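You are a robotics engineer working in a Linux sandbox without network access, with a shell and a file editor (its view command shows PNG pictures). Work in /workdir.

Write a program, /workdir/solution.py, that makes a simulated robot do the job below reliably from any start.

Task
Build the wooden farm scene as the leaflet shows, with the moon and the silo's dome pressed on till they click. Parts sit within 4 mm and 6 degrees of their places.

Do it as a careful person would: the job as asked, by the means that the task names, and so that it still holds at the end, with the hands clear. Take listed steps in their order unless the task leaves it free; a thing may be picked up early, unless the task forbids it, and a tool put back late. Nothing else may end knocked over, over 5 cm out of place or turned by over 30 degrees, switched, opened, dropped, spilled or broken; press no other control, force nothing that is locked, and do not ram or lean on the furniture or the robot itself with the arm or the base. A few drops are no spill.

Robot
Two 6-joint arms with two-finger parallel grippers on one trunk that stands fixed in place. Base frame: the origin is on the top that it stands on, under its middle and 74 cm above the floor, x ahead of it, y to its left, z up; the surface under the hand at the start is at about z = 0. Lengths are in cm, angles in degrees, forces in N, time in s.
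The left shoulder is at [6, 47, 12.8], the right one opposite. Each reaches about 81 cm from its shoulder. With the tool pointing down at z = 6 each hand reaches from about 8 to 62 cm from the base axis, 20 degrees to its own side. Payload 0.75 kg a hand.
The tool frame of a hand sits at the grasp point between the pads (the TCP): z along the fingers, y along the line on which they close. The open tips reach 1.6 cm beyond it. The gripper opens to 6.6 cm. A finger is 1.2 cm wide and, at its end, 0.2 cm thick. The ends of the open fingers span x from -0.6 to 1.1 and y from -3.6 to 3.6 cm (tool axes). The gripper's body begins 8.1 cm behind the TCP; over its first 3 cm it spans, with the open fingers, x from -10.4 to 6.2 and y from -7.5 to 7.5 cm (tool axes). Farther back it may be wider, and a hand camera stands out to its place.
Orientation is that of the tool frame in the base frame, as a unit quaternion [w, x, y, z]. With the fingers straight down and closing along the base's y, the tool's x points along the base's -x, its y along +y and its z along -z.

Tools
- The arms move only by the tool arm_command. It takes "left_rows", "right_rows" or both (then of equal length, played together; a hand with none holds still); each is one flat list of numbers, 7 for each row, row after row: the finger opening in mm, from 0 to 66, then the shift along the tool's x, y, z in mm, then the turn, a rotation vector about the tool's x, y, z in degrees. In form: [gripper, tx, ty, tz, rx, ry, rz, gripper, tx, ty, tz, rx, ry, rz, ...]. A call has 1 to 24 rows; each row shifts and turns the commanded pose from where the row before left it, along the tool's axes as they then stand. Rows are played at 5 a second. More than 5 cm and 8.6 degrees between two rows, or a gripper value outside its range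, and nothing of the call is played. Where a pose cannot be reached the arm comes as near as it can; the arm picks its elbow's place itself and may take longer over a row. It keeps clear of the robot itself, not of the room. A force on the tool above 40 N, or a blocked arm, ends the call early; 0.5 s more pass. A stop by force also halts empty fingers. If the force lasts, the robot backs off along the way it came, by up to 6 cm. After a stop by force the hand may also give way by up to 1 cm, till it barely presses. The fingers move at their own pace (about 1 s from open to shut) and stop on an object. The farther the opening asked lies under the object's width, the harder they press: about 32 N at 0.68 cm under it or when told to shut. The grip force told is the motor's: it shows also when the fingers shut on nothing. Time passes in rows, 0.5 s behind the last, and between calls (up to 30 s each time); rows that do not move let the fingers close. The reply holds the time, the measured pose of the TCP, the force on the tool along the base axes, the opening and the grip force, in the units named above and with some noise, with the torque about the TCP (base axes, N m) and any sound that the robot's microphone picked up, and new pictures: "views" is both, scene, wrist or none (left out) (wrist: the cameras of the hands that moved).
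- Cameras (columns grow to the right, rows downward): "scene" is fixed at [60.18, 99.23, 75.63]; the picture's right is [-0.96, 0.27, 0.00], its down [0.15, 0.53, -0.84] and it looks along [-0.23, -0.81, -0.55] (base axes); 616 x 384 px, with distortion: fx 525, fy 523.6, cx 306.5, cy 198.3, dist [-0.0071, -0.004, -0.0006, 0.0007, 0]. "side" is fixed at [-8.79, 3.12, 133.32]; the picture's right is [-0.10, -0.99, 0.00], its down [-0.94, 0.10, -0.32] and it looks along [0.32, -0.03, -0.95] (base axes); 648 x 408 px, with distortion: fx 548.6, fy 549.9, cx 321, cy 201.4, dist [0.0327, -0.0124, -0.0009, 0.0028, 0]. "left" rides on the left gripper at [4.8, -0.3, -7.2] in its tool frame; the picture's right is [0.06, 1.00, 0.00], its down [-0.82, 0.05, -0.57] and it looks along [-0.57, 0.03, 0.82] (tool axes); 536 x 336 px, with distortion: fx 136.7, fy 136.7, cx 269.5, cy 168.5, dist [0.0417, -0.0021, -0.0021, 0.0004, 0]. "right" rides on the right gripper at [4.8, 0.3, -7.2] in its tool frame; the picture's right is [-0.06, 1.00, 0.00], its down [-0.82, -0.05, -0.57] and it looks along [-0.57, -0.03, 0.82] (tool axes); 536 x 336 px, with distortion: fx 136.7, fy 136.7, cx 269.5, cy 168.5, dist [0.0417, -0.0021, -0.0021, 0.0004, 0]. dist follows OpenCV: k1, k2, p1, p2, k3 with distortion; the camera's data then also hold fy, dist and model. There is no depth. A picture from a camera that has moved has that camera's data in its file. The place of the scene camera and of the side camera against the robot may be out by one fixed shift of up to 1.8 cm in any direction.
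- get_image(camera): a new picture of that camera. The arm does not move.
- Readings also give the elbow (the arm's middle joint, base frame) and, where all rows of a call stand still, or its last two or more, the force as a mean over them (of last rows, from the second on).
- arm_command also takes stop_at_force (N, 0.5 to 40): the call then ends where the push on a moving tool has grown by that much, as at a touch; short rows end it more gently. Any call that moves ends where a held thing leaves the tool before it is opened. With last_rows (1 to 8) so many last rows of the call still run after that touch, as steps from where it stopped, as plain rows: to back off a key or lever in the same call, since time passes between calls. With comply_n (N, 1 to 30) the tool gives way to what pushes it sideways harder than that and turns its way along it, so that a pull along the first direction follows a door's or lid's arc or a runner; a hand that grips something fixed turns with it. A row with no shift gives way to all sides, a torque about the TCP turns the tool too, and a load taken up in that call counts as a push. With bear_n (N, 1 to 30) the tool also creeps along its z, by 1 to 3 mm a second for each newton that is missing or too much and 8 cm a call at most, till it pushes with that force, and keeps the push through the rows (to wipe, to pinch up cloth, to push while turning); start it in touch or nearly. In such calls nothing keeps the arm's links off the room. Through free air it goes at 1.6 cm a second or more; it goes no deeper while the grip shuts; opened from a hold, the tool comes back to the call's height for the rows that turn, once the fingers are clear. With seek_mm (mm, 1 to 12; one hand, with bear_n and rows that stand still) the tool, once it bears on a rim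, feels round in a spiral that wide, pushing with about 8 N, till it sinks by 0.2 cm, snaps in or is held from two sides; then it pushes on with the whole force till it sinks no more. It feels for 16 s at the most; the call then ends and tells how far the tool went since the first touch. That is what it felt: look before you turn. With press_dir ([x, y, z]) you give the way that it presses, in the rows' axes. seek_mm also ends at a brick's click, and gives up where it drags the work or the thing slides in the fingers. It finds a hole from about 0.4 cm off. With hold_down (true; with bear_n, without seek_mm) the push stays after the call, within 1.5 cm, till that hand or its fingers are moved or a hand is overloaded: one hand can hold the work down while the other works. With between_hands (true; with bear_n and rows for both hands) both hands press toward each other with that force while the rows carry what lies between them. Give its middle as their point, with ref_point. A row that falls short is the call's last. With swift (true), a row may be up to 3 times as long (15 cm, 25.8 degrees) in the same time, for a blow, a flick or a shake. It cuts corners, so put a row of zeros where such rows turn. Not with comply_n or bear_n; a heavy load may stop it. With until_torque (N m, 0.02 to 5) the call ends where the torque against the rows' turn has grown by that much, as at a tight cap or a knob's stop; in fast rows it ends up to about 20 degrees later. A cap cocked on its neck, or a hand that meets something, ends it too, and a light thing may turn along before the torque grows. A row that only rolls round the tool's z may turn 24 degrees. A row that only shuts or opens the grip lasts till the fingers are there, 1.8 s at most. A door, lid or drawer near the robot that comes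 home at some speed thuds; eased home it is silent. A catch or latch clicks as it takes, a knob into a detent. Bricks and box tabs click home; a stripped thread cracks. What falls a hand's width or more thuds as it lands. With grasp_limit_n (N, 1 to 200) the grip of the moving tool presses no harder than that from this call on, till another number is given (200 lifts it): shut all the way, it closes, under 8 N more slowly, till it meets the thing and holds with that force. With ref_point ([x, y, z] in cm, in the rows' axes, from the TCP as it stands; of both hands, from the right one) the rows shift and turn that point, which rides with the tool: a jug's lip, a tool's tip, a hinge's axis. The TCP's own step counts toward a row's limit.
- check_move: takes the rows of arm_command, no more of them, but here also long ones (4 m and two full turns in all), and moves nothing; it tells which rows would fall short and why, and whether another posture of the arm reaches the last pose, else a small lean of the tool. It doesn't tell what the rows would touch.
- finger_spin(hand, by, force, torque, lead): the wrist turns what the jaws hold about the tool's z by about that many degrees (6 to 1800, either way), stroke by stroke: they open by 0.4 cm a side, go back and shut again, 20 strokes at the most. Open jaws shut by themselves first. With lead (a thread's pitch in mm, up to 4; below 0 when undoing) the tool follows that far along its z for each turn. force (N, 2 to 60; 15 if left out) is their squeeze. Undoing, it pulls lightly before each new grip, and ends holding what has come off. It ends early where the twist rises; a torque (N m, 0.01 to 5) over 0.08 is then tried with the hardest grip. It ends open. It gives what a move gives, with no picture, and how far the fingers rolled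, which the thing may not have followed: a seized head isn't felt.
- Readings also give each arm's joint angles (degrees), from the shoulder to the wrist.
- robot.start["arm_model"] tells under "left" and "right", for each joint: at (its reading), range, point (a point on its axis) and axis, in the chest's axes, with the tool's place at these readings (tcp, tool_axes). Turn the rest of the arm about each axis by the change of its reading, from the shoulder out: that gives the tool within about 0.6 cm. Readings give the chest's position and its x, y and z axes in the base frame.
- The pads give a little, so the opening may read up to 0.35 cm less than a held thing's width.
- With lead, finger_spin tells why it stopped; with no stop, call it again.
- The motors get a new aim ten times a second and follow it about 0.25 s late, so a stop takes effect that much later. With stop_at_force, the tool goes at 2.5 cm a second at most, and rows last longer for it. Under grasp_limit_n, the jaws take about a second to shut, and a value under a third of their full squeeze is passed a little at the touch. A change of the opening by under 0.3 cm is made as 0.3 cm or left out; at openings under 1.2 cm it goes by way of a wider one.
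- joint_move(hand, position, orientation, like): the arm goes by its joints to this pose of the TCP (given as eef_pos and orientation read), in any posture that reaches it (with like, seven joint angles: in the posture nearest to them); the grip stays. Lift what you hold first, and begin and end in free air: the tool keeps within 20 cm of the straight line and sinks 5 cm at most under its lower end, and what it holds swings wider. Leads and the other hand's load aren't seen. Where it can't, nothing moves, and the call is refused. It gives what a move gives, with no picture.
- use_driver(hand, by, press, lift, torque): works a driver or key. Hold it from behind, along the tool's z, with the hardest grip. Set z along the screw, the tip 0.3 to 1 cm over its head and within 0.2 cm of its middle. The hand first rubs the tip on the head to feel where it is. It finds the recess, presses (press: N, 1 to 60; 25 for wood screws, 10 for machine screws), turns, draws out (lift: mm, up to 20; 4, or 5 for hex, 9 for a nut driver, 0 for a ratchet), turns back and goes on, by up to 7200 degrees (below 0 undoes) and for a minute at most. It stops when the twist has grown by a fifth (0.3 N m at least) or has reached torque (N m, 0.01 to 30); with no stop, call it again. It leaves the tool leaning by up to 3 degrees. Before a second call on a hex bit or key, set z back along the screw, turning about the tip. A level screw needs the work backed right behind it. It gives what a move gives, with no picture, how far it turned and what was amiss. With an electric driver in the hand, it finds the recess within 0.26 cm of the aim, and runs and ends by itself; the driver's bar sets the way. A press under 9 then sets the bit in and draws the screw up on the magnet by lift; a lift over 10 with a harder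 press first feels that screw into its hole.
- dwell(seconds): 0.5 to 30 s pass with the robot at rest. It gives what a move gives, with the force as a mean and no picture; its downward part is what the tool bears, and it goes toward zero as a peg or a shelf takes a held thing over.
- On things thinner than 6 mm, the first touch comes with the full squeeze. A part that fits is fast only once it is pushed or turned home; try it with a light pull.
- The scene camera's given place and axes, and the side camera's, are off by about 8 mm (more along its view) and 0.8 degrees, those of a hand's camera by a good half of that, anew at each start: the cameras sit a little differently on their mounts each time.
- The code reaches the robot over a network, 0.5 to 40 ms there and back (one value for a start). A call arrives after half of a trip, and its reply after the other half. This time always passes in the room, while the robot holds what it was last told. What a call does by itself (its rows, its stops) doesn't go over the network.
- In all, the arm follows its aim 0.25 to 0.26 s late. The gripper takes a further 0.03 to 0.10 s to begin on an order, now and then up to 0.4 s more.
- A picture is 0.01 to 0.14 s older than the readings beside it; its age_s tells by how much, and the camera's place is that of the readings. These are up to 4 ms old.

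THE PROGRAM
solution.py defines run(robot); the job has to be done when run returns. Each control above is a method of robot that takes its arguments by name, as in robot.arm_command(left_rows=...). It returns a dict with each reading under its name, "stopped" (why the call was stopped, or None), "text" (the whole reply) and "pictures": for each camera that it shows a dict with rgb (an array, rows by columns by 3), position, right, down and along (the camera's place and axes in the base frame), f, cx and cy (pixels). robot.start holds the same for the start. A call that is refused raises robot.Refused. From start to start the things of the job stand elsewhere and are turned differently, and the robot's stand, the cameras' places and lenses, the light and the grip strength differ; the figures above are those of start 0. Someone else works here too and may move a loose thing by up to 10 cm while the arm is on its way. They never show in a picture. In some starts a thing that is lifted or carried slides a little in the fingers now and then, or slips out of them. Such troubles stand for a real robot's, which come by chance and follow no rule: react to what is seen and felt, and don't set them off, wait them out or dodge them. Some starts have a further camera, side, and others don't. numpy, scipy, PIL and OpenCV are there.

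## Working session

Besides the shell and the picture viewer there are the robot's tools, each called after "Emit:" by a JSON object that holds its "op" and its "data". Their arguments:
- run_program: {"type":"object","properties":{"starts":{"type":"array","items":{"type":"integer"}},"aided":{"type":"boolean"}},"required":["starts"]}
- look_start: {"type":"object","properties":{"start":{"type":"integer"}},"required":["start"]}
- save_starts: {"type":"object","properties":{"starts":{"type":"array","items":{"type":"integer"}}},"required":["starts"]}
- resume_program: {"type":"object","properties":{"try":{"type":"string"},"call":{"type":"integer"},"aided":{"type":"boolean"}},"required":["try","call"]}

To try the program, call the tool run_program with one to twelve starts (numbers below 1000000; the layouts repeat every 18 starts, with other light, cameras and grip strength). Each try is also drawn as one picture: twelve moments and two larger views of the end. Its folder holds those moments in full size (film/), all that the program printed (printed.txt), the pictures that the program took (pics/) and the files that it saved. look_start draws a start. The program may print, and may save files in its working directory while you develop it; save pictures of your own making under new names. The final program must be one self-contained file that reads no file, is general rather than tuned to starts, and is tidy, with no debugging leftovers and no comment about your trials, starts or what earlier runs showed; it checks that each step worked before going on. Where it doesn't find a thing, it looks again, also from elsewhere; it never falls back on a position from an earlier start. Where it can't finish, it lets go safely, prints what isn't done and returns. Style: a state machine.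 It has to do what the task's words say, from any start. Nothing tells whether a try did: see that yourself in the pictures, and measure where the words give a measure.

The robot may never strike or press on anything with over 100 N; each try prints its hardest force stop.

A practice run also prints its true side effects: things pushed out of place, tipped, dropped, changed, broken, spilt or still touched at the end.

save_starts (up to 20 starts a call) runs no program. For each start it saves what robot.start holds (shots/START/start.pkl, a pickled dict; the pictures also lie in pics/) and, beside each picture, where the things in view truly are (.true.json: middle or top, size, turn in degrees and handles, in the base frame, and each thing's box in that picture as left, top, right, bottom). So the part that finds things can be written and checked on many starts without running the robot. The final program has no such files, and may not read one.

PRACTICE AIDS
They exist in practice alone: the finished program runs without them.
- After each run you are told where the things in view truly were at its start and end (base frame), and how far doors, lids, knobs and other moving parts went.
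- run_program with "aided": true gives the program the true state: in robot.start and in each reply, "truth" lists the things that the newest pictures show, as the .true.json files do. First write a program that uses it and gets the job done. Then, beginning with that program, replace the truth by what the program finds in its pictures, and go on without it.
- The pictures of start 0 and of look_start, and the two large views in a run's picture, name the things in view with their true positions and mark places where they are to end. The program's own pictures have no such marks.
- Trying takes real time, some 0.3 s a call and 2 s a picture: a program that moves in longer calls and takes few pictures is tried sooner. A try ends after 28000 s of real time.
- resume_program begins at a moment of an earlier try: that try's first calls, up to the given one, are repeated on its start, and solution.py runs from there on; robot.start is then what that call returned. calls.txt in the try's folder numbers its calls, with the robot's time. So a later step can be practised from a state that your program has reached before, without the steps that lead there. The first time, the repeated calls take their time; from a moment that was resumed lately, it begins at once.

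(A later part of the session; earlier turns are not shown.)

```bash
cd /workdir/dev; cat src/a_base.py src/b_kit.py
```

```text
"""Builds the wooden farm scene. Lengths are in cm; poses are 4 x 4 matrices."""
import contextlib
import functools
import itertools
from collections import Counter, namedtuple
from enum import Enum

import cv2
import numpy as np
from scipy.optimize import least_squares
from scipy.sparse.csgraph import dijkstra
from scipy.spatial import ConvexHull

HANDS = ("left", "right")
OTHER = {"left": "right", "right": "left"}
EX, EY, EZ = np.eye(3)
DEG = np.pi / 180


# ---------------------------------------------------------------- poses

def rot(vector):
    return cv2.Rodrigues(np.array(vector, float))[0]


def rotvec(R):
    v = np.array([R[2, 1] - R[1, 2], R[0, 2] - R[2, 0], R[1, 0] - R[0, 1]]) / 2
    sin, cos = norm(v), (R[0, 0] + R[1, 1] + R[2, 2] - 1) / 2
    if sin > 1e-6:
        return v * np.arctan2(sin, cos) / sin
    return v if cos > 0 else cv2.Rodrigues(np.array(R[:3, :3]))[0].ravel()


def pose(R=None, p=(0, 0, 0)):
    T = np.eye(4)
    if R is not None:
        T[:3, :3] = R[:3, :3]
    T[:3, 3] = p
    return T


def shift(x=0, y=0, z=0):
    return pose(p=(x, y, z))


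def turn(axis, degrees):
    return pose(rot(np.asarray(axis) * degrees * DEG))


def inv(T):
    return pose(T[:3, :3].T, -T[:3, :3].T @ T[:3, 3])


def apply(T, points):
    return np.asarray(points) @ T[:3, :3].T + T[:3, 3]


def nudge(T, d):
    """T shifted by d[:3] and turned about its own origin by d[3:], in the outer axes."""
    return pose(rot(d[3:]) @ T[:3, :3], T[:3, 3] + d[:3])


def gap(A, B):
    """The d for which nudge(B, d) is A."""
    return np.concatenate([A[:3, 3] - B[:3, 3], rotvec(A[:3, :3] @ B[:3, :3].T)])


def norm(v):
    v = np.asarray(v, float)
    return np.sqrt((v * v).sum(-1))


def unit(v):
    return np.asarray(v) / (norm(v)[..., None] + 1e-12)


def yaw_of(T):
    return np.arctan2(T[1, 0] - T[0, 1], T[0, 0] + T[1, 1]) / DEG


def tilt_of(T):
    return np.arccos(np.clip(T[2, 2], -1, 1)) / DEG


def level(T, height):
    return shift(*T[:2, 3], height) @ turn(EZ, yaw_of(T))


def wrap(degrees, period=360):
    return (degrees + period / 2) % period - period / 2


def quat_pose(q, p):
    w, x, y, z = unit(q)
    return pose(np.array([[1 - 2 * (y * y + z * z), 2 * (x * y - w * z), 2 * (x * z + w * y)],
                          [2 * (x * y + w * z), 1 - 2 * (x * x + z * z), 2 * (y * z - w * x)],
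                          [2 * (x * z - w * y), 2 * (y * z + w * x), 1 - 2 * (x * x + y * y)]]), p)


# ---------------------------------------------------------------- shapes

class Solid:
    """A convex body, used to find what is hidden and what would collide."""

    def __init__(self, corners):
        hull = ConvexHull(corners)
        planes = np.unique(hull.equations.round(5), axis=0)
        self.corners = np.asarray(corners, float)[hull.vertices]
        self.normals, self.offsets = planes[:, :3], planes[:, 3]
        self.low, self.high = self.corners.min(0), self.corners.max(0)
        self.centre = (self.low + self.high) / 2
        self.radius = norm(self.corners - self.centre).max()
        skin, pitch = [self.corners], np.clip(self.radius / 12, 0.35, 1.5)
        for face, k in itertools.product(range(len(hull.simplices)), range(3)):
            if face < hull.neighbors[face, k] and hull.equations[face, :3] @ hull.equations[hull.neighbors[face, k], :3] < 0.999:
                a, b = hull.points[np.delete(hull.simplices[face], k)]
                skin.append(np.linspace(a, b, int(norm(b - a) / pitch) + 2))
        skin = np.vstack(skin)
        self.skin = skin[np.unique((skin / (0.8 * pitch)).round(), axis=0, return_index=True)[1]]

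    def distance(self, points):
        beyond = norm(np.maximum(np.maximum(self.low - points, points - self.high), 0))
        facing = (points @ self.normals.T + self.offsets).max(1)
        return np.where(beyond > 0, np.maximum(beyond, facing), facing)

    def nearest(self, points, enough):
        """The least distance of these points, where it is under enough."""
        beyond = norm(np.maximum(np.maximum(self.low - points, points - self.high), 0))
        points = points[beyond <= max(enough, 0)]
        return self.distance(points).min() if len(points) else enough

    def entry(self, eye, rays, grow=0.0):
        """The share of each ray after which it enters the body; inf where it misses."""
        first = np.full(len(rays), np.inf)
        to = self.centre - eye
        near = np.flatnonzero(to @ to - (rays @ to) ** 2 / (rays * rays).sum(1) < (self.radius + 2 * grow + 0.1) ** 2)
        if len(near):
            rate = rays[near] @ self.normals.T + 1e-12
            t = (grow - self.normals @ eye - self.offsets) / rate
            enter = np.where(rate < 0, t, 0).max(1).clip(0)
            leave = np.where(rate > 0, t, np.inf).min(1)
            first[near] = np.where(enter < leave, enter, np.inf)
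        return first


class Shape:
    """A rigid thing: convex solids, and the edges that a camera can see on it."""

    def __init__(self):
        self.solids, self.edges, self.faces, self.paints = [], [], [], set()

    def loft(self, rings, colour, frame=np.eye(4), top=None):
        """Adds a body through rings of points, anticlockwise about the way in which they are stacked."""
        rings = apply(frame, np.asarray(rings, float))
        levels, n = rings.shape[:2]
        points = rings.reshape(-1, 3)
        faces = [list(range(n))[::-1], list(range((levels - 1) * n, levels * n))]
        faces += [[k * n + i, k * n + (i + 1) % n, (k + 1) * n + (i + 1) % n, (k + 1) * n + i]
                  for k in range(levels - 1) for i in range(n)]
        sides = {}
        for number, face in enumerate(faces):
            corners = points[face]
            normal = unit(np.cross(corners, np.roll(corners, -1, 0)).sum(0))
            paint = top if number == 1 and top else colour
            self.faces.append((corners, normal, paint, len(self.solids)))
            for a, b in zip(face, face[1:] + face[:1]):
                sides[a, b] = normal, paint
        self.edges += [(points[a], points[b], *sides[a, b], *sides[b, a], len(self.solids)) for a, b in sides if a < b]
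        self.solids.append(Solid(points))
        return self

    def box(self, width, depth, foot, head, colour, at=(0, 0), top=None):
        return self.loft([[(*p, z) for p in rectangle(*at, width, depth)] for z in (foot, head)], colour, top=top)

    def slab(self, outline, depth, colour):
        """Adds a board whose front shows this anticlockwise outline in x and z."""
        return self.loft([[(x, y, z) for x, z in outline] for y in (depth / 2, -depth / 2)], colour)

    def lathe(self, profile, colour, frame=np.eye(4), sides=24):
        return self.loft([[(*p, z) for p in circle(0, 0, r, sides)] for r, z in profile], colour, frame)

    def paint(self, outline, frame, colour, ground, solid=0):
        """Adds a flat patch of colour, with an anticlockwise outline in the x and y of frame."""
        points = apply(frame, [(*p, 0) for p in outline])
        self.paints.add(colour)
        self.edges += [(a, b, frame[:3, 2], colour, frame[:3, 2], ground, solid)
                       for a, b in zip(points, np.roll(points, -1, 0))]
        return self

    def join(self, other, frame):
        R = frame[:3, :3]
        self.edges += [(*apply(frame, [a, b]), R @ n1, c1, R @ n2, c2, owner + len(self.solids))
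                       for a, b, n1, c1, n2, c2, owner in other.edges]
        self.solids += [Solid(apply(frame, solid.corners)) for solid in other.solids]
        return self

    def done(self, pitch=0.15):
        """Spreads sample points along the edges, leaving out the seams between solids."""
        a, b, n1, c1, n2, c2, owner = (np.array(column) for column in zip(*self.edges))
        count = np.maximum(1, (norm(b - a) / pitch).astype(int))
        edge = np.repeat(np.arange(len(a)), count)
        share = np.concatenate([(np.arange(n) + 0.5) / n for n in count])
        points, along = a[edge] + (b - a)[edge] * share[:, None], unit(b - a)[edge]
        inward = np.stack([np.cross(n1[edge], along), np.cross(along, n2[edge])], 1)
        normals = np.stack([n1, n2], 1)[edge]
        keep = np.ones(len(points), bool)
        for (number, solid), side in itertools.product(enumerate(self.solids), (0, 1)):
            onward = points - 0.02 * inward[:, side] - 0.02 * normals[:, side]
            keep &= (owner[edge] == number) | (solid.distance(onward) > 0)
        self.points, self.along, self.inward, self.normals = points[keep], along[keep], inward[keep], normals[keep]
        self.edge, self.share = edge[keep], share[keep]
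        self.length, self.owner = (norm(b - a) / count)[self.edge], owner[self.edge]
        self.colours = np.stack([c1, c2], 1)[self.edge]
        self.marked = ((n1 * n2).sum(1) < 0.8)[self.edge] | (c1 != c2)[self.edge]
        self.corners = np.vstack([solid.corners for solid in self.solids])
        self.centre = (self.corners.min(0) + self.corners.max(0)) / 2
        self.radius = norm(self.corners - self.centre).max()
        self.height = self.corners[:, 2].max()
        return self


def rectangle(x, y, width, depth):
    return [(x + i * width / 2, y + j * depth / 2) for i, j in ((-1, -1), (1, -1), (1, 1), (-1, 1))]


def circle(x, y, radius, sides=24):
    radius *= 1 + (np.pi / sides) ** 2 / 4
    return [(x + radius * np.cos(a), y + radius * np.sin(a)) for a in np.arange(sides) * 2 * np.pi / sides]


class Body:
    play = 0.1, 0.1, 0.1, 0.5, 0.5, 3

    def __init__(self, shape, place=None):
        self.shape, self.pose = shape, place

    @property
    def centre(self):
        return apply(self.pose, self.shape.centre)


# ---------------------------------------------------------------- the kit
# In a part's own axes x runs to the right, y to the back and z up from its lowest point.

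MAT, DECK, BOARD, TAB, HOLE = 0.6, 3.2, 0.6, 1.2, 1.33
SLOTS = {"sky": (0, 7.8, 12), "wide hill": (0, 5.3, 9.6), "green hill": (-5.5, 3.2, 6), "ploughed hill": (5.5, 3.2, 4.8),
         "cow": (0, -7.2, 2.2), "left fence": (-7.5, -7.6, 3.6), "right fence": (7.5, -7.6, 3.6)}
RACK = {"sky": (0, 7.5), "wide hill": (0, 0), "green hill": (-6.5, -6.5), "ploughed hill": (6.5, -6.5),
        "cow": (0, -19.5), "left fence": (-6, -13), "right fence": (5, -13)}
HOLES = {"tall fir": (10, 0.6), "left fir": (-10, -4.6), "right fir": (10, -4.6), "autumn tree": (1.2, -3.6)}
PEGS = {"barn": (-6.2, -0.8), "house": (5.2, -1.4), "silo": (-1.2, 0.5)}
CLICKING = "moon", "dome"
# Spots on the doors and windows, spots on the wall beside them, and how the tones of the two differ.
FRONTS = {"house": ([(x, -1.6, z) for x in (-1.15, 1.15) for z in (1.25, 2.85)] + [(0, -1.6, 1)],
                    [(x, -1.6, 2.05) for x in (-1.15, 1.15)] + [(x, -1.6, 3.65) for x in (-1.15, 0, 1.15)] + [(0, -1.6, 2.85)],
                    (-1.0, 0.15, 0)),
          "barn": ([(x, -1.8, 1.42 + slope * x) for x in np.linspace(-1, 1, 7) for slope in (-1.06, 1.06)],
                   [(x, -1.8, z) for x in (-1.9, 1.9) for z in (0.7, 1.5, 2.3, 3.1)], (0.15, -0.4, 0))}
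# The fingers can hold the plinth between its back edge and the slot of either small hill.
PLINTH_GRIPS, PLINTH_SPAN = [shift(x, 6.36, -0.8) for x in (-4.5, 5.2)], 5.67
MOON_PEG = shift(3.5, -BOARD / 2, 12.25) @ turn(EX, 90)


def front(depth):
    return shift(y=-depth / 2) @ turn(EX, 90)


def plinth_shape():
    """The plinth, with its origin in the middle of its top."""
    shape, top = Shape().box(24, 18.4, MAT - DECK, 0, "wood", top="grass"), np.eye(4)
    for x, y, length in SLOTS.values():
        shape.paint(rectangle(x, y, length + 0.06, BOARD + 0.06), top, "hole", "grass")
    for x, y in HOLES.values():
        shape.paint(circle(x, y, 0.43, 12), top, "hole", "grass")
    shape.paint(rectangle(*PEGS["barn"], 5, 3.6), top, "red", "grass").box(1, 1, 0, 1.1, "wood", PEGS["barn"])
    shape.paint(rectangle(*PEGS["house"], 4.2, 3.2), top, "white", "grass").box(1, 1, 0, 1.1, "wood", PEGS["house"])
    shape.paint(circle(*PEGS["silo"], 1.3), top, "grey", "grass")
    shape.lathe([(0.4, 0), (0.4, 0.95), (0.3, 1.1)], "wood", shift(*PEGS["silo"]), 12)
    return shape.paint([(-6.62, -2.65), (-5.99, -4.88), (-3.55, -6.83), (-3.31, -9.2), (-2.08, -9.2), (-2.4, -6.22),
                        (-4.94, -4.19), (-5.37, -2.65)], top, "sand", "grass").done()


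def rack_shape():
    """The holders on the mat, with the origin on the table under the wide hill's."""
    shape = Shape()
    for name, at in RACK.items():
        shape.box(SLOTS[name][2] + 1.3, 2, MAT, MAT + TAB, "wood", at)
    for at in ((47, 6), (53, 6), (59, 6), (63.5, -0.5)):
        shape.box(2.4, 2.4, MAT, MAT + TAB, "wood", at)
    return shape.done()


def table_things():
    """The mat, and the room to leave for the leaflet, the walls and the kit's bag, in the rack's axes."""
    mat = Shape().box(80, 34, -2, MAT, "mat", (27, -6.6))
    leaflet = Shape().loft([[(x, 13, 0), (x, 30, 0), (x, 28.6, 27)] for x in (1, 53)], "white")
    leaflet.box(10, 120, 0, 80, "white", (97, -20)).box(150, 10, 0, 80, "white", (25, 38))
    leaflet.box(30, 70, 0, 7, "white", (-50, 0)).box(30, 24, 0, 30, "white", (-60, 22))
    bag = Shape().loft([[(*p, z) for p in circle(81, y, r, 10)] for y, r, z in ((-1.5, 11, 0), (-1, 9.5, 4), (1, 5.5, 13))], "grey")
    return mat.done(5), leaflet.done(20), bag.done(20)


def fixtures():
    """The table, the mast and the room that the robot keeps free round the arms' feet, in the base frame."""
    shapes = [Shape().box(110, 170, -5, 0, "table", (35, 0)), Shape().lathe([(6, 0), (6, 70)], "black", sides=8)]
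    half = [(11.1, -5.5), (11.1, 5.5), (6, 10.6), (-6, 10.6)]
    for side in (-47, 47):
        shapes.append(Shape().loft([[(k * x, k * y, z) for k in (1, -1) for x, y in half] for z in (0, 9.4)], "black", shift(6, side)))
    return [(shape.done(50), np.eye(4)) for shape in shapes]


def board_shape(name, colour, width, top, pieces=1):
    shape = Shape().slab(rectangle(0, TAB / 2, SLOTS[name][2], TAB), BOARD, colour)
    cuts = np.linspace(-width / 2, width / 2, pieces + 1)
    for left, right in zip(cuts, cuts[1:]):
        crest = [(x, top(x)) for x in np.linspace(right, left, 12 // pieces + 2)]
        shape.slab([(left, TAB), (right, TAB)] + crest, BOARD, colour)
    return shape


def fence_shape():
    shape = Shape().slab(rectangle(0, TAB / 2, 3.6, TAB), BOARD, "white")
    for x in np.linspace(-2.4, 2.4, 5):
        shape.slab([(x - 0.6, TAB), (x + 0.6, TAB), (x + 0.6, 3.3), (x, 4), (x - 0.6, 3.3)], BOARD, "white")
    return shape


def cow_shape():
    shape = Shape().slab([(-1.36, TAB), (1.77, TAB), (1.77, 3.65), (1.59, 4.13), (-0.93, 4.13), (-1.48, 3.17)], BOARD, "black")
    shape.slab([(-1.48, 3.17), (-0.93, 4.13), (-1.42, 4.7), (-2.25, 4.33), (-2.5, 3.72)], BOARD, "black")
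    for spot in ((-0.62, 2.98, 0.43), (0.68, 3.25, 0.54)):
        shape.paint(circle(*spot, 12), front(BOARD), "white", "black")
    shape.paint(rectangle(0.1, 1.3, 1.9, 2.2), front(BOARD + 0.05), "moss", "black")
    return shape.slab(rectangle(0, TAB / 2, 2.2, TAB), BOARD, "black")


def socket(shape, colour, square):
    """Adds the hole under a part."""
    return shape.paint(rectangle(0, 0, 1.06, 1.06) if square else circle(0, 0, 0.42, 12), turn(EX, 180), "black", colour)


def building_shape(width, depth, height, colour):
    return socket(Shape().box(width, depth, 0, height, colour).box(1, 1, height, height + 0.8, "wood"), colour, True)


def tree_shape(crown, colour):
    return Shape().lathe([(0.33, 0), (0.4, 0.1), (0.4, crown[0][1])], "bark", sides=12).lathe(crown, colour, sides=16)


def fir_shape(height, colour):
    upper = zip((1.14, 1.07, 0.95, 0.83, 0.6, 0.35, 0.06), np.linspace(3.3, height, 7))
    return tree_shape([(0.6, 2), (0.8, 2.3), (1.08, 2.7), *upper], colour)


def ball(radius, middle, lowest):
    return [(radius * np.cos(a), middle + radius * np.sin(a)) for a in np.arange(lowest, 90, 14) * DEG]


class Part(Body):
    """A piece of the kit.

    seat is its place on the piece that carries it, which it reaches along its own -z over depth.
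    It is the same after 1/turns of a full turn, and looks much the same after each of its flips.
    pinches are (point, axis, width) for the fingers. If it swivels, it can turn every way between them.
    """

    def __init__(self, name, shape, carrier, seat, depth, turns, pinches):
        super().__init__(shape.done())
        self.name, self.carrier, self.seat, self.depth, self.pinches = name, carrier, seat, depth, pinches
        self.turns = np.array([turn(EZ, 360 * k / turns) for k in range(turns)])
        self.round, self.swivels = turns > 4, name == "autumn tree"
        number = np.argmax([np.prod(solid.high - solid.low) for solid in shape.solids])
        self.bulk = Solid(shape.corners) if name in SLOTS else shape.solids[number]
        self.colour = next(colour for _, _, colour, owner in shape.faces if owner == number)
        flips = 4 if name == "barn" else 2 if name in (*PEGS, "moon") else 1
        self.flips = [shift(*self.bulk.centre) @ turn(EX, 360 * k / flips) @ shift(*-self.bulk.centre) for k in range(flips)]
        self.seated = self.clicked = False
        if name in SLOTS or name in HOLES:
            self.play = 0.15, 0.15, 0.1, 3, 3 if name in HOLES else 0.3, 1

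    @property
    def goal(self):
        under = self.carrier
        return (under.goal if isinstance(under, Part) and not under.seated else under.pose) @ self.seat

    @property
    def misfit(self):
        """By how many cm and degrees the part is off its place."""
        off = inv(self.goal) @ self.pose
        turned = tilt_of(off) if self.round else min(norm(rotvec(off @ T)) for T in self.turns) / DEG
        return norm(apply(off, self.shape.centre) - self.shape.centre), turned

    @property
    def perched(self):
        """Whether this is the dome, sitting on its peg and ready to be pressed."""
        x, y, z = apply(inv(self.goal) @ self.pose, self.shape.centre) - self.shape.centre
        return self.name == "dome" and np.hypot(x, y) < 0.35 and z < 0.6

    @property
    def twist(self):
        """By how many degrees the play of a roof, added to that of its building, has turned it on the plinth."""
        return abs(wrap(yaw_of(self.pose) - yaw_of(self.carrier.carrier.pose), 180)) if "roof" in self.name else 0

    @property
    def sits_right(self):
        away, askew = self.misfit
        if self.name in CLICKING:
            return self.clicked and away < 0.8
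        return away < 0.4 and (inv(self.goal) @ self.pose)[2, 3] < 0.3 and askew < 5.5 and self.twist < 4


def kit(plinth):
    """The parts in the order of the leaflet."""
    parts = {}

    def add(name, shape, seat, depth, turns, pinches, on=None):
        parts[name] = Part(name, shape, parts[on] if on else plinth, seat, depth, turns, pinches)

    def flat(name, shape, spots, edgewise=(), turns=1):
        add(name, shape, shift(*SLOTS[name][:2], -TAB), TAB, turns, [*edgewise, *(((x, 0, z), EY, BOARD) for x, z in spots)])

    def across(width, depth, *heights):
        return [((0, 0, z), axis, size) for z in heights for axis, size in ((EX, width), (EY, depth))]

    def tree(name, shape, height, width):
        add(name, shape, shift(*HOLES[name], -HOLE), HOLE, 24, [((0, 0, height), EY, width)])

    sky = board_shape("sky", "navy", 21, lambda x: 15.5 - 2.2 * (x / 10.5) ** 2)
    flat("sky", sky.lathe([(0.4, 0), (0.4, 0.7)], "wood", MOON_PEG, 12), [(0, 13.8), (-2, 13.7), (-4, 13.5), (8.5, 12.5)])
    add("moon", socket(Shape().lathe([(1.7, 0), (1.7, 1.1), (1.64, 1.22)], "cream"), "cream", False), MOON_PEG, 0.7, 24,
        [((0, 0, z), EY, 3.4) for z in (0.65, 0.85)], "sky")
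    flat("wide hill", board_shape("wide hill", "lime", 21, lambda x: 8.5 - 0.9 * np.sin(x / 4), 4),
         [(-9.3, 7.9), (-8.7, 7.6), (-9.1, 6.8), (9.2, 6.8), (-1, 7.4)])
    flat("ploughed hill", board_shape("ploughed hill", "soil", 10, lambda x: 5.5 - 2.8 * ((x - 5) / 10) ** 2),
         [(4.2, 4.7), (3.9, 4.4), (4, 3.7), (0.5, 3.7), (-2, 2.8)], [((1.2, 0, 2.6), EZ, 5.2)])
    flat("green hill", board_shape("green hill", "pine", 10, lambda x: 6.1 - 3.2 * ((x + 5) / 10) ** 2),
         [(-4.2, 5.3), (-3.9, 5), (-4, 4.2), (-0.5, 4.2), (2.5, 2.9)], [((-1.2, 0, 2.87), EZ, 5.75)])
    add("house", building_shape(4.2, 3.2, 4, "white"), shift(*PEGS["house"]), 1.1, 1, across(4.2, 3.2, 2.6))
    add("silo", socket(Shape().lathe([(1.3, 0), (1.3, 6)], "grey").lathe([(0.4, 6), (0.4, 6.7)], "wood", sides=12), "grey", False),
        shift(*PEGS["silo"]), 1.1, 24, [((0, 0, 4.6), EY, 2.6)])
    add("barn", building_shape(5, 3.6, 3.6, "red"), shift(*PEGS["barn"]), 1.1, 1, across(5, 3.6, 2.3))
    add("house roof", Shape().slab([(-2.4, 0), (2.4, 0), (2.4, 0.9), (0, 2.9), (-2.4, 0.9)], 3.6, "slate"),
        shift(z=4), 0.8, 2, [((0, 0, 1.3), EY, 3.6)], "house")
    add("dome", Shape().lathe([(1.45, 0)] + ball(1.45, 0.85, 0), "teal"), shift(z=6), 0.7, 24,
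        [((0, 0, 0.7), EY, 2.9)], "silo")
    gambrel = [(-2.8, 0), (2.8, 0), (2.8, 0.9), (1.75, 2.25), (0, 2.9), (-1.75, 2.25), (-2.8, 0.9)]
    add("barn roof", Shape().slab(gambrel, 4, "maroon"), shift(z=3.6), 0.8, 2, [((0, 0, 1.4), EY, 4)], "barn")
    tree("tall fir", fir_shape(8.8, "pine"), 3.4, 2.25)
    tree("left fir", fir_shape(6.8, "fir"), 3.3, 2.25)
    tree("right fir", fir_shape(6.8, "fir"), 3.3, 2.25)
    tree("autumn tree", tree_shape(ball(1.4, 4, -70), "orange"), 4, 2.8)
    flat("cow", cow_shape(), [(0.1, 2.9), (-1.8, 3.95)], [((0.18, 0, 1.9), EX, 3.2)])
    for name in ("left fence", "right fence"):
        flat(name, fence_shape(), [(0, 2.6), (2.3, 2.6)], [((x, 0, 2.6), EZ, 2.8) for x in (-2.4, 2.4)] + [((0, 0, 2.2), EX, 6)], 2)
    return parts
```

```bash
cd /workdir/dev; cat src/c_arm.py
```

```text
# ---------------------------------------------------------------- the arms

UPPER, BEND, FORE, HAND = 30.585, 11.227, 30.0, 19.975
LOWEST, HIGHEST = np.array([-60, -70, 21, -165, 14, -165]), np.array([150, 64, 160, 165, 110, 165])
PARKED = np.array([15.0, -38, 118, 0, 85, 0])
WIDEST, TIP = 6.6, 1.6


def finger_shape(side):
    sections = ((-7.5, 0, 3.7, 2.85), (-4.8, 0.15, 5.5, 2.85), (0, 0.25, 2.1, 0.85), (TIP, 0.3, 1.1, 0.3))
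    rings = [[(*p, z) for p in rectangle(x, side * thick / 2, wide, thick)] for z, x, wide, thick in sections]
    return Shape().loft(rings[:3], "black").loft(rings[2:], "black").done(1)


FINGERS = {side: finger_shape(side) for side in (1, -1)}
PALM = (Shape().box(3.4, 14.9, -9.7, -7.45, "black").box(6, 8, -13, -7.45, "black")
        .box(4.4, 4.6, -12.5, -8.2, "black", (-8.2, 0)).box(4, 4, -13.5, -10.5, "black", (-5, 0))
        .box(3.2, 1.8, -9.3, -7.2, "black", (4.6, 0)).box(6.6, 7, -22.5, -13, "black").done(1))
FOREARM = Shape().box(6.5, 8, -3, FORE + 2, "black").done(2)
UPPER_ARM = Shape().box(9, 10, 9, UPPER + 3, "black", (-2, 0)).done(2)


class Arm:
    """One arm. Its joints q are the true ones: what the motors read, plus offsets found with its camera.

    aim is what the motors are told, drag is the part of it that friction takes up,
    and meant is where that aim would put the joints if the hand touched nothing.
    """

    def __init__(self, hand, reading):
        self.hand = hand
        side = 1 if hand == "right" else -1
        self.shoulder = np.array([6, -47 * side, reading["chest position"][2]])
        self.signs = np.array([side, 1, 1, side, 1, side])
        self.offsets, self.mount = np.zeros(6), None
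        self.load = self.grasp = self.hold = None
        self.read(reading)
        self.aim, self.meant, self.drag, self.opening = self.q, self.q, np.zeros(6), WIDEST

    def read(self, reading):
        self.told = quat_pose(reading[self.hand + "_orientation"], reading[self.hand + "_eef_pos"])
        self.motors = self.solve(self.told, within=False)
        self.width = reading[self.hand + "_gripper_width"]
        self.squeeze = reading[self.hand + "_grip_force"]
        self.force = np.array(reading[self.hand + "_ft_force"])
        if self.load:
            self.load.pose = self.tool @ self.hold

    @property
    def q(self):
        return self.motors + self.offsets

    @property
    def tool(self):
        return self.frames(self.q)[-1]

    @property
    def lag(self):
        """How far the tool is kept from where it is meant to be."""
        return self.frames(self.meant)[-1][:3, 3] - self.tool[:3, 3]

    @property
    def friction(self):
        """The degrees by which each motor's aim has to lead before the joint moves."""
        reach = norm((apply(self.tool, -HAND * EZ) - self.shoulder)[:2])
        return np.array([0.08, 0.015 * reach, 0.38, 0.13, 0.18, 0.13])

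    def take_aim(self, aim):
        self.aim, self.drag = aim, np.clip(self.drag + aim - self.aim, -self.friction, self.friction)

    def frames(self, q):
        """The poses of the upper arm, the forearm and the tool."""
        a = q * self.signs
        waist = shift(*self.shoulder) @ turn(EZ, a[0])
        upper = waist @ turn(EY, a[1] + BEND)
        fore = upper @ shift(z=UPPER) @ turn(EY, a[2] - BEND)
        return upper, fore, fore @ shift(z=FORE) @ turn(EZ, a[3]) @ turn(EY, a[4]) @ turn(EZ, a[5]) @ shift(z=HAND)

    def solve(self, T, within=True):
        """The joints for one tool pose or many; nan where they would leave their range."""
        x, y, z = np.moveaxis(T[..., :3, 3] - HAND * T[..., :3, 2] - self.shoulder, -1, 0)
        elbow = np.arccos(np.clip((x * x + y * y + z * z - UPPER ** 2 - FORE ** 2) / (2 * UPPER * FORE), -1, 1))
        waist = np.arctan2(y, x)
        lean = np.arctan2(np.hypot(x, y), z) - np.arctan2(FORE * np.sin(elbow), UPPER + FORE * np.cos(elbow))
        cw, sw, cp, sp = (f(a)[..., None] for a in (waist, lean + elbow) for f in (np.cos, np.sin))
        outward, v = cw * T[..., 0, :3] + sw * T[..., 1, :3], cw * T[..., 1, :3] - sw * T[..., 0, :3]
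        u, w = cp * outward - sp * T[..., 2, :3], sp * outward + cp * T[..., 2, :3]
        q = np.stack([waist, lean - BEND * DEG, elbow + BEND * DEG, np.arctan2(v[..., 2], u[..., 2]),
                      np.arccos(np.clip(w[..., 2], -1, 1)), np.arctan2(w[..., 1], -w[..., 0])], -1) / DEG * self.signs
        return np.where(((q > LOWEST) & (q < HIGHEST)).all(-1)[..., None], q, np.nan) if within else q

    def reaches(self, T):
        """Whether the tool can take these poses if the joints may go a little past the range that plans keep to."""
        q = self.solve(T, within=False)
        return (q > LOWEST - 6).all() and (q < HIGHEST + 6).all()

    def nimble(self, point):
        """The joint changes that shift this point of the hand by a cm along each axis, sparing the joints that stick."""
        own = inv(self.tool) @ shift(*point)
        rates = np.array([gap(self.frames(self.q + d)[-1] @ own, shift(*point)) for d in 0.1 * np.eye(6)]).T / 0.1
        terms = np.vstack([rates[:3] / 0.02, rates[3:] / [[DEG], [DEG], [0.4 * DEG]], np.diag([0.5, 25, 6, 0.5, 0.5, 0.5])])
        return np.linalg.pinv(terms)[:, :3] / 0.02

    def bodies(self, q=None, width=None, hold=None):
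        """The arm's links, and what it carries if a hold is given, as (shape, pose)."""
        upper, fore, tool = self.frames(self.q if q is None else q)
        half = (self.width if width is None else width) / 2
        links = [(FINGERS[side], tool @ shift(y=side * half)) for side in FINGERS]
        links += [(PALM, tool), (FOREARM, fore), (UPPER_ARM, upper)]
        return links + [(hold[0], tool @ hold[1])] if hold else links

    @property
    def parked(self):
        return np.abs(self.q - PARKED).max() < 6

    @property
    def holding(self):
        return abs(self.width - self.grasp.width + 0.1) < 0.35

    @property
    def carried(self):
        return (self.load.shape, self.hold) if self.load else None


def strain(q):
    """How awkward joint angles are: zero well inside their range, inf outside it."""
    room = np.minimum((q - LOWEST) / [10, 10, 40, 40, 20, 25], (HIGHEST - q) / [10, 10, 20, 40, 20, 25])
    return np.nan_to_num((np.clip(1 - room, 0, 1) ** 2).sum(-1), nan=np.inf)


# ---------------------------------------------------------------- keeping clear

REACH_PER_DEGREE = np.array([60, 55, 45, 22, 24, 11]) * DEG
ROOM = 2.5


class Obstacles:
    def __init__(self, bodies):
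        self.bodies = list(bodies)
        self.items = [(solid, T, inv(T)) for shape, T in bodies for solid in shape.solids]
        corners = [apply(T, solid.corners) for solid, T, _ in self.items]
        self.low, self.high = np.array([c.min(0) for c in corners]), np.array([c.max(0) for c in corners])

    def plus(self, bodies):
        return Obstacles(self.bodies + bodies) if bodies else self

    def clearance(self, bodies, enough=ROOM, hopeless=-np.inf):
        """The gap to these bodies, up to enough; the search ends once it is under hopeless."""
        for shape, T in bodies:
            back = inv(T)
            for solid in shape.solids:
                skin = apply(T, solid.skin)
                apart = norm(np.maximum(np.maximum(self.low - skin.max(0), skin.min(0) - self.high), 0))
                for k in np.argsort(apart):
                    if apart[k] > max(enough, 0):
                        break
                    other, place, into = self.items[k]
                    enough = min(enough, other.nearest(apply(into, skin), enough),
                                 solid.nearest(apply(back @ place, other.skin), enough))
                    if enough < hopeless:
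                        return enough
        return enough


def route(arm, goal, obstacles, margin, effort=0):
    """Joint waypoints from where the arm is to goal that keep this margin, or None. With effort it feels its way out of corners."""
    def clearance(q, enough, hopeless=-np.inf):
        return obstacles.clearance(arm.bodies(q, hold=arm.carried), enough, hopeless)

    def marks(q):
        return apply(arm.frames(q)[-1], [(0, 0, 6), (-10, 0, -10), (0, 7, -8), (0, -7, -8), (0, 0, -HAND)])

    def spare(q):
        here = marks(q)
        needed = min(margin, *(room - 0.15 + 0.15 * norm(here - there).max() for room, there in ends))
        return clearance(q, needed + 4, needed) - needed

    def open_between(a, b):
        travel = 3 * max(norm(marks(a + (b - a) * (k + 1) / 3) - marks(a + (b - a) * k / 3)).max() for k in range(3)) + 1e-6
        gone = 0.5
        while gone < travel:
            left = spare(a + (b - a) * gone / travel)
            if left < 0:
                return False
            gone += left + 1
        return True

    def usable(joints):
        return [q for q in joints if (q > LOWEST).all() and (q < HIGHEST).all() and spare(q) > 0]

    def into_the_open(q):
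        for size in np.linspace(2, 7, 8):
            shifted = arm.solve(np.array([shift(*size * unit(way)) @ arm.frames(q)[-1] for way in chance.normal(size=(15, 3))]))
            turned = q + size * chance.normal(size=(15, 6)) * [0.6, 0.6, 0.6, 2, 2, 2]
            options = sorted(usable([*shifted, *turned]), key=lambda other: -clearance(other, 15))
            q = next((other for other in options if open_between(q, other)), q)
            yield q

    ends = [(clearance(q, ROOM), marks(q)) for q in (arm.q, goal)]
    if open_between(arm.q, goal):
        return [goal]
    chance = np.random.default_rng(effort)
    nodes = [arm.solve(shift(z=up) @ arm.frames(q)[-1] @ shift(z=-back))
             for q in (arm.q, goal) for up, back in ((4, 0), (10, 0), (18, 0), (0, 5), (0, 10), (6, 6), (12, 8))]
    for share in np.linspace(0, 1, 60):
        raised = np.array([0, -30, 15, 0, 0, 0]) * chance.random()
        nodes.append(arm.q + share * (goal - arm.q) + raised + chance.normal(size=6) * [8, 4, 8, 12, 12, 15])
    nodes += [q for end in (arm.q, goal) * effort for q in into_the_open(end)]
    nodes = np.array([arm.q, goal] + usable(nodes))
    cost = norm((nodes[:, None] - nodes) * REACH_PER_DEGREE) + 3
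    tested = set()
    for _ in range(250 * (1 + effort)):
        length, before = dijkstra(cost, indices=1, return_predecessors=True)
        if np.isinf(length[0]):
            break
        chain = [0]
        while chain[-1] != 1:
            chain.append(before[chain[-1]])
        for a, b in zip(chain, chain[1:]):
            if (a, b) not in tested and not open_between(*(nodes[[b, a]] if b == 1 else nodes[[a, b]])):
                cost[a, b] = cost[b, a] = 0
                break
            tested.add((a, b))
        else:
            return list(nodes[chain[1:]])
    return None
```

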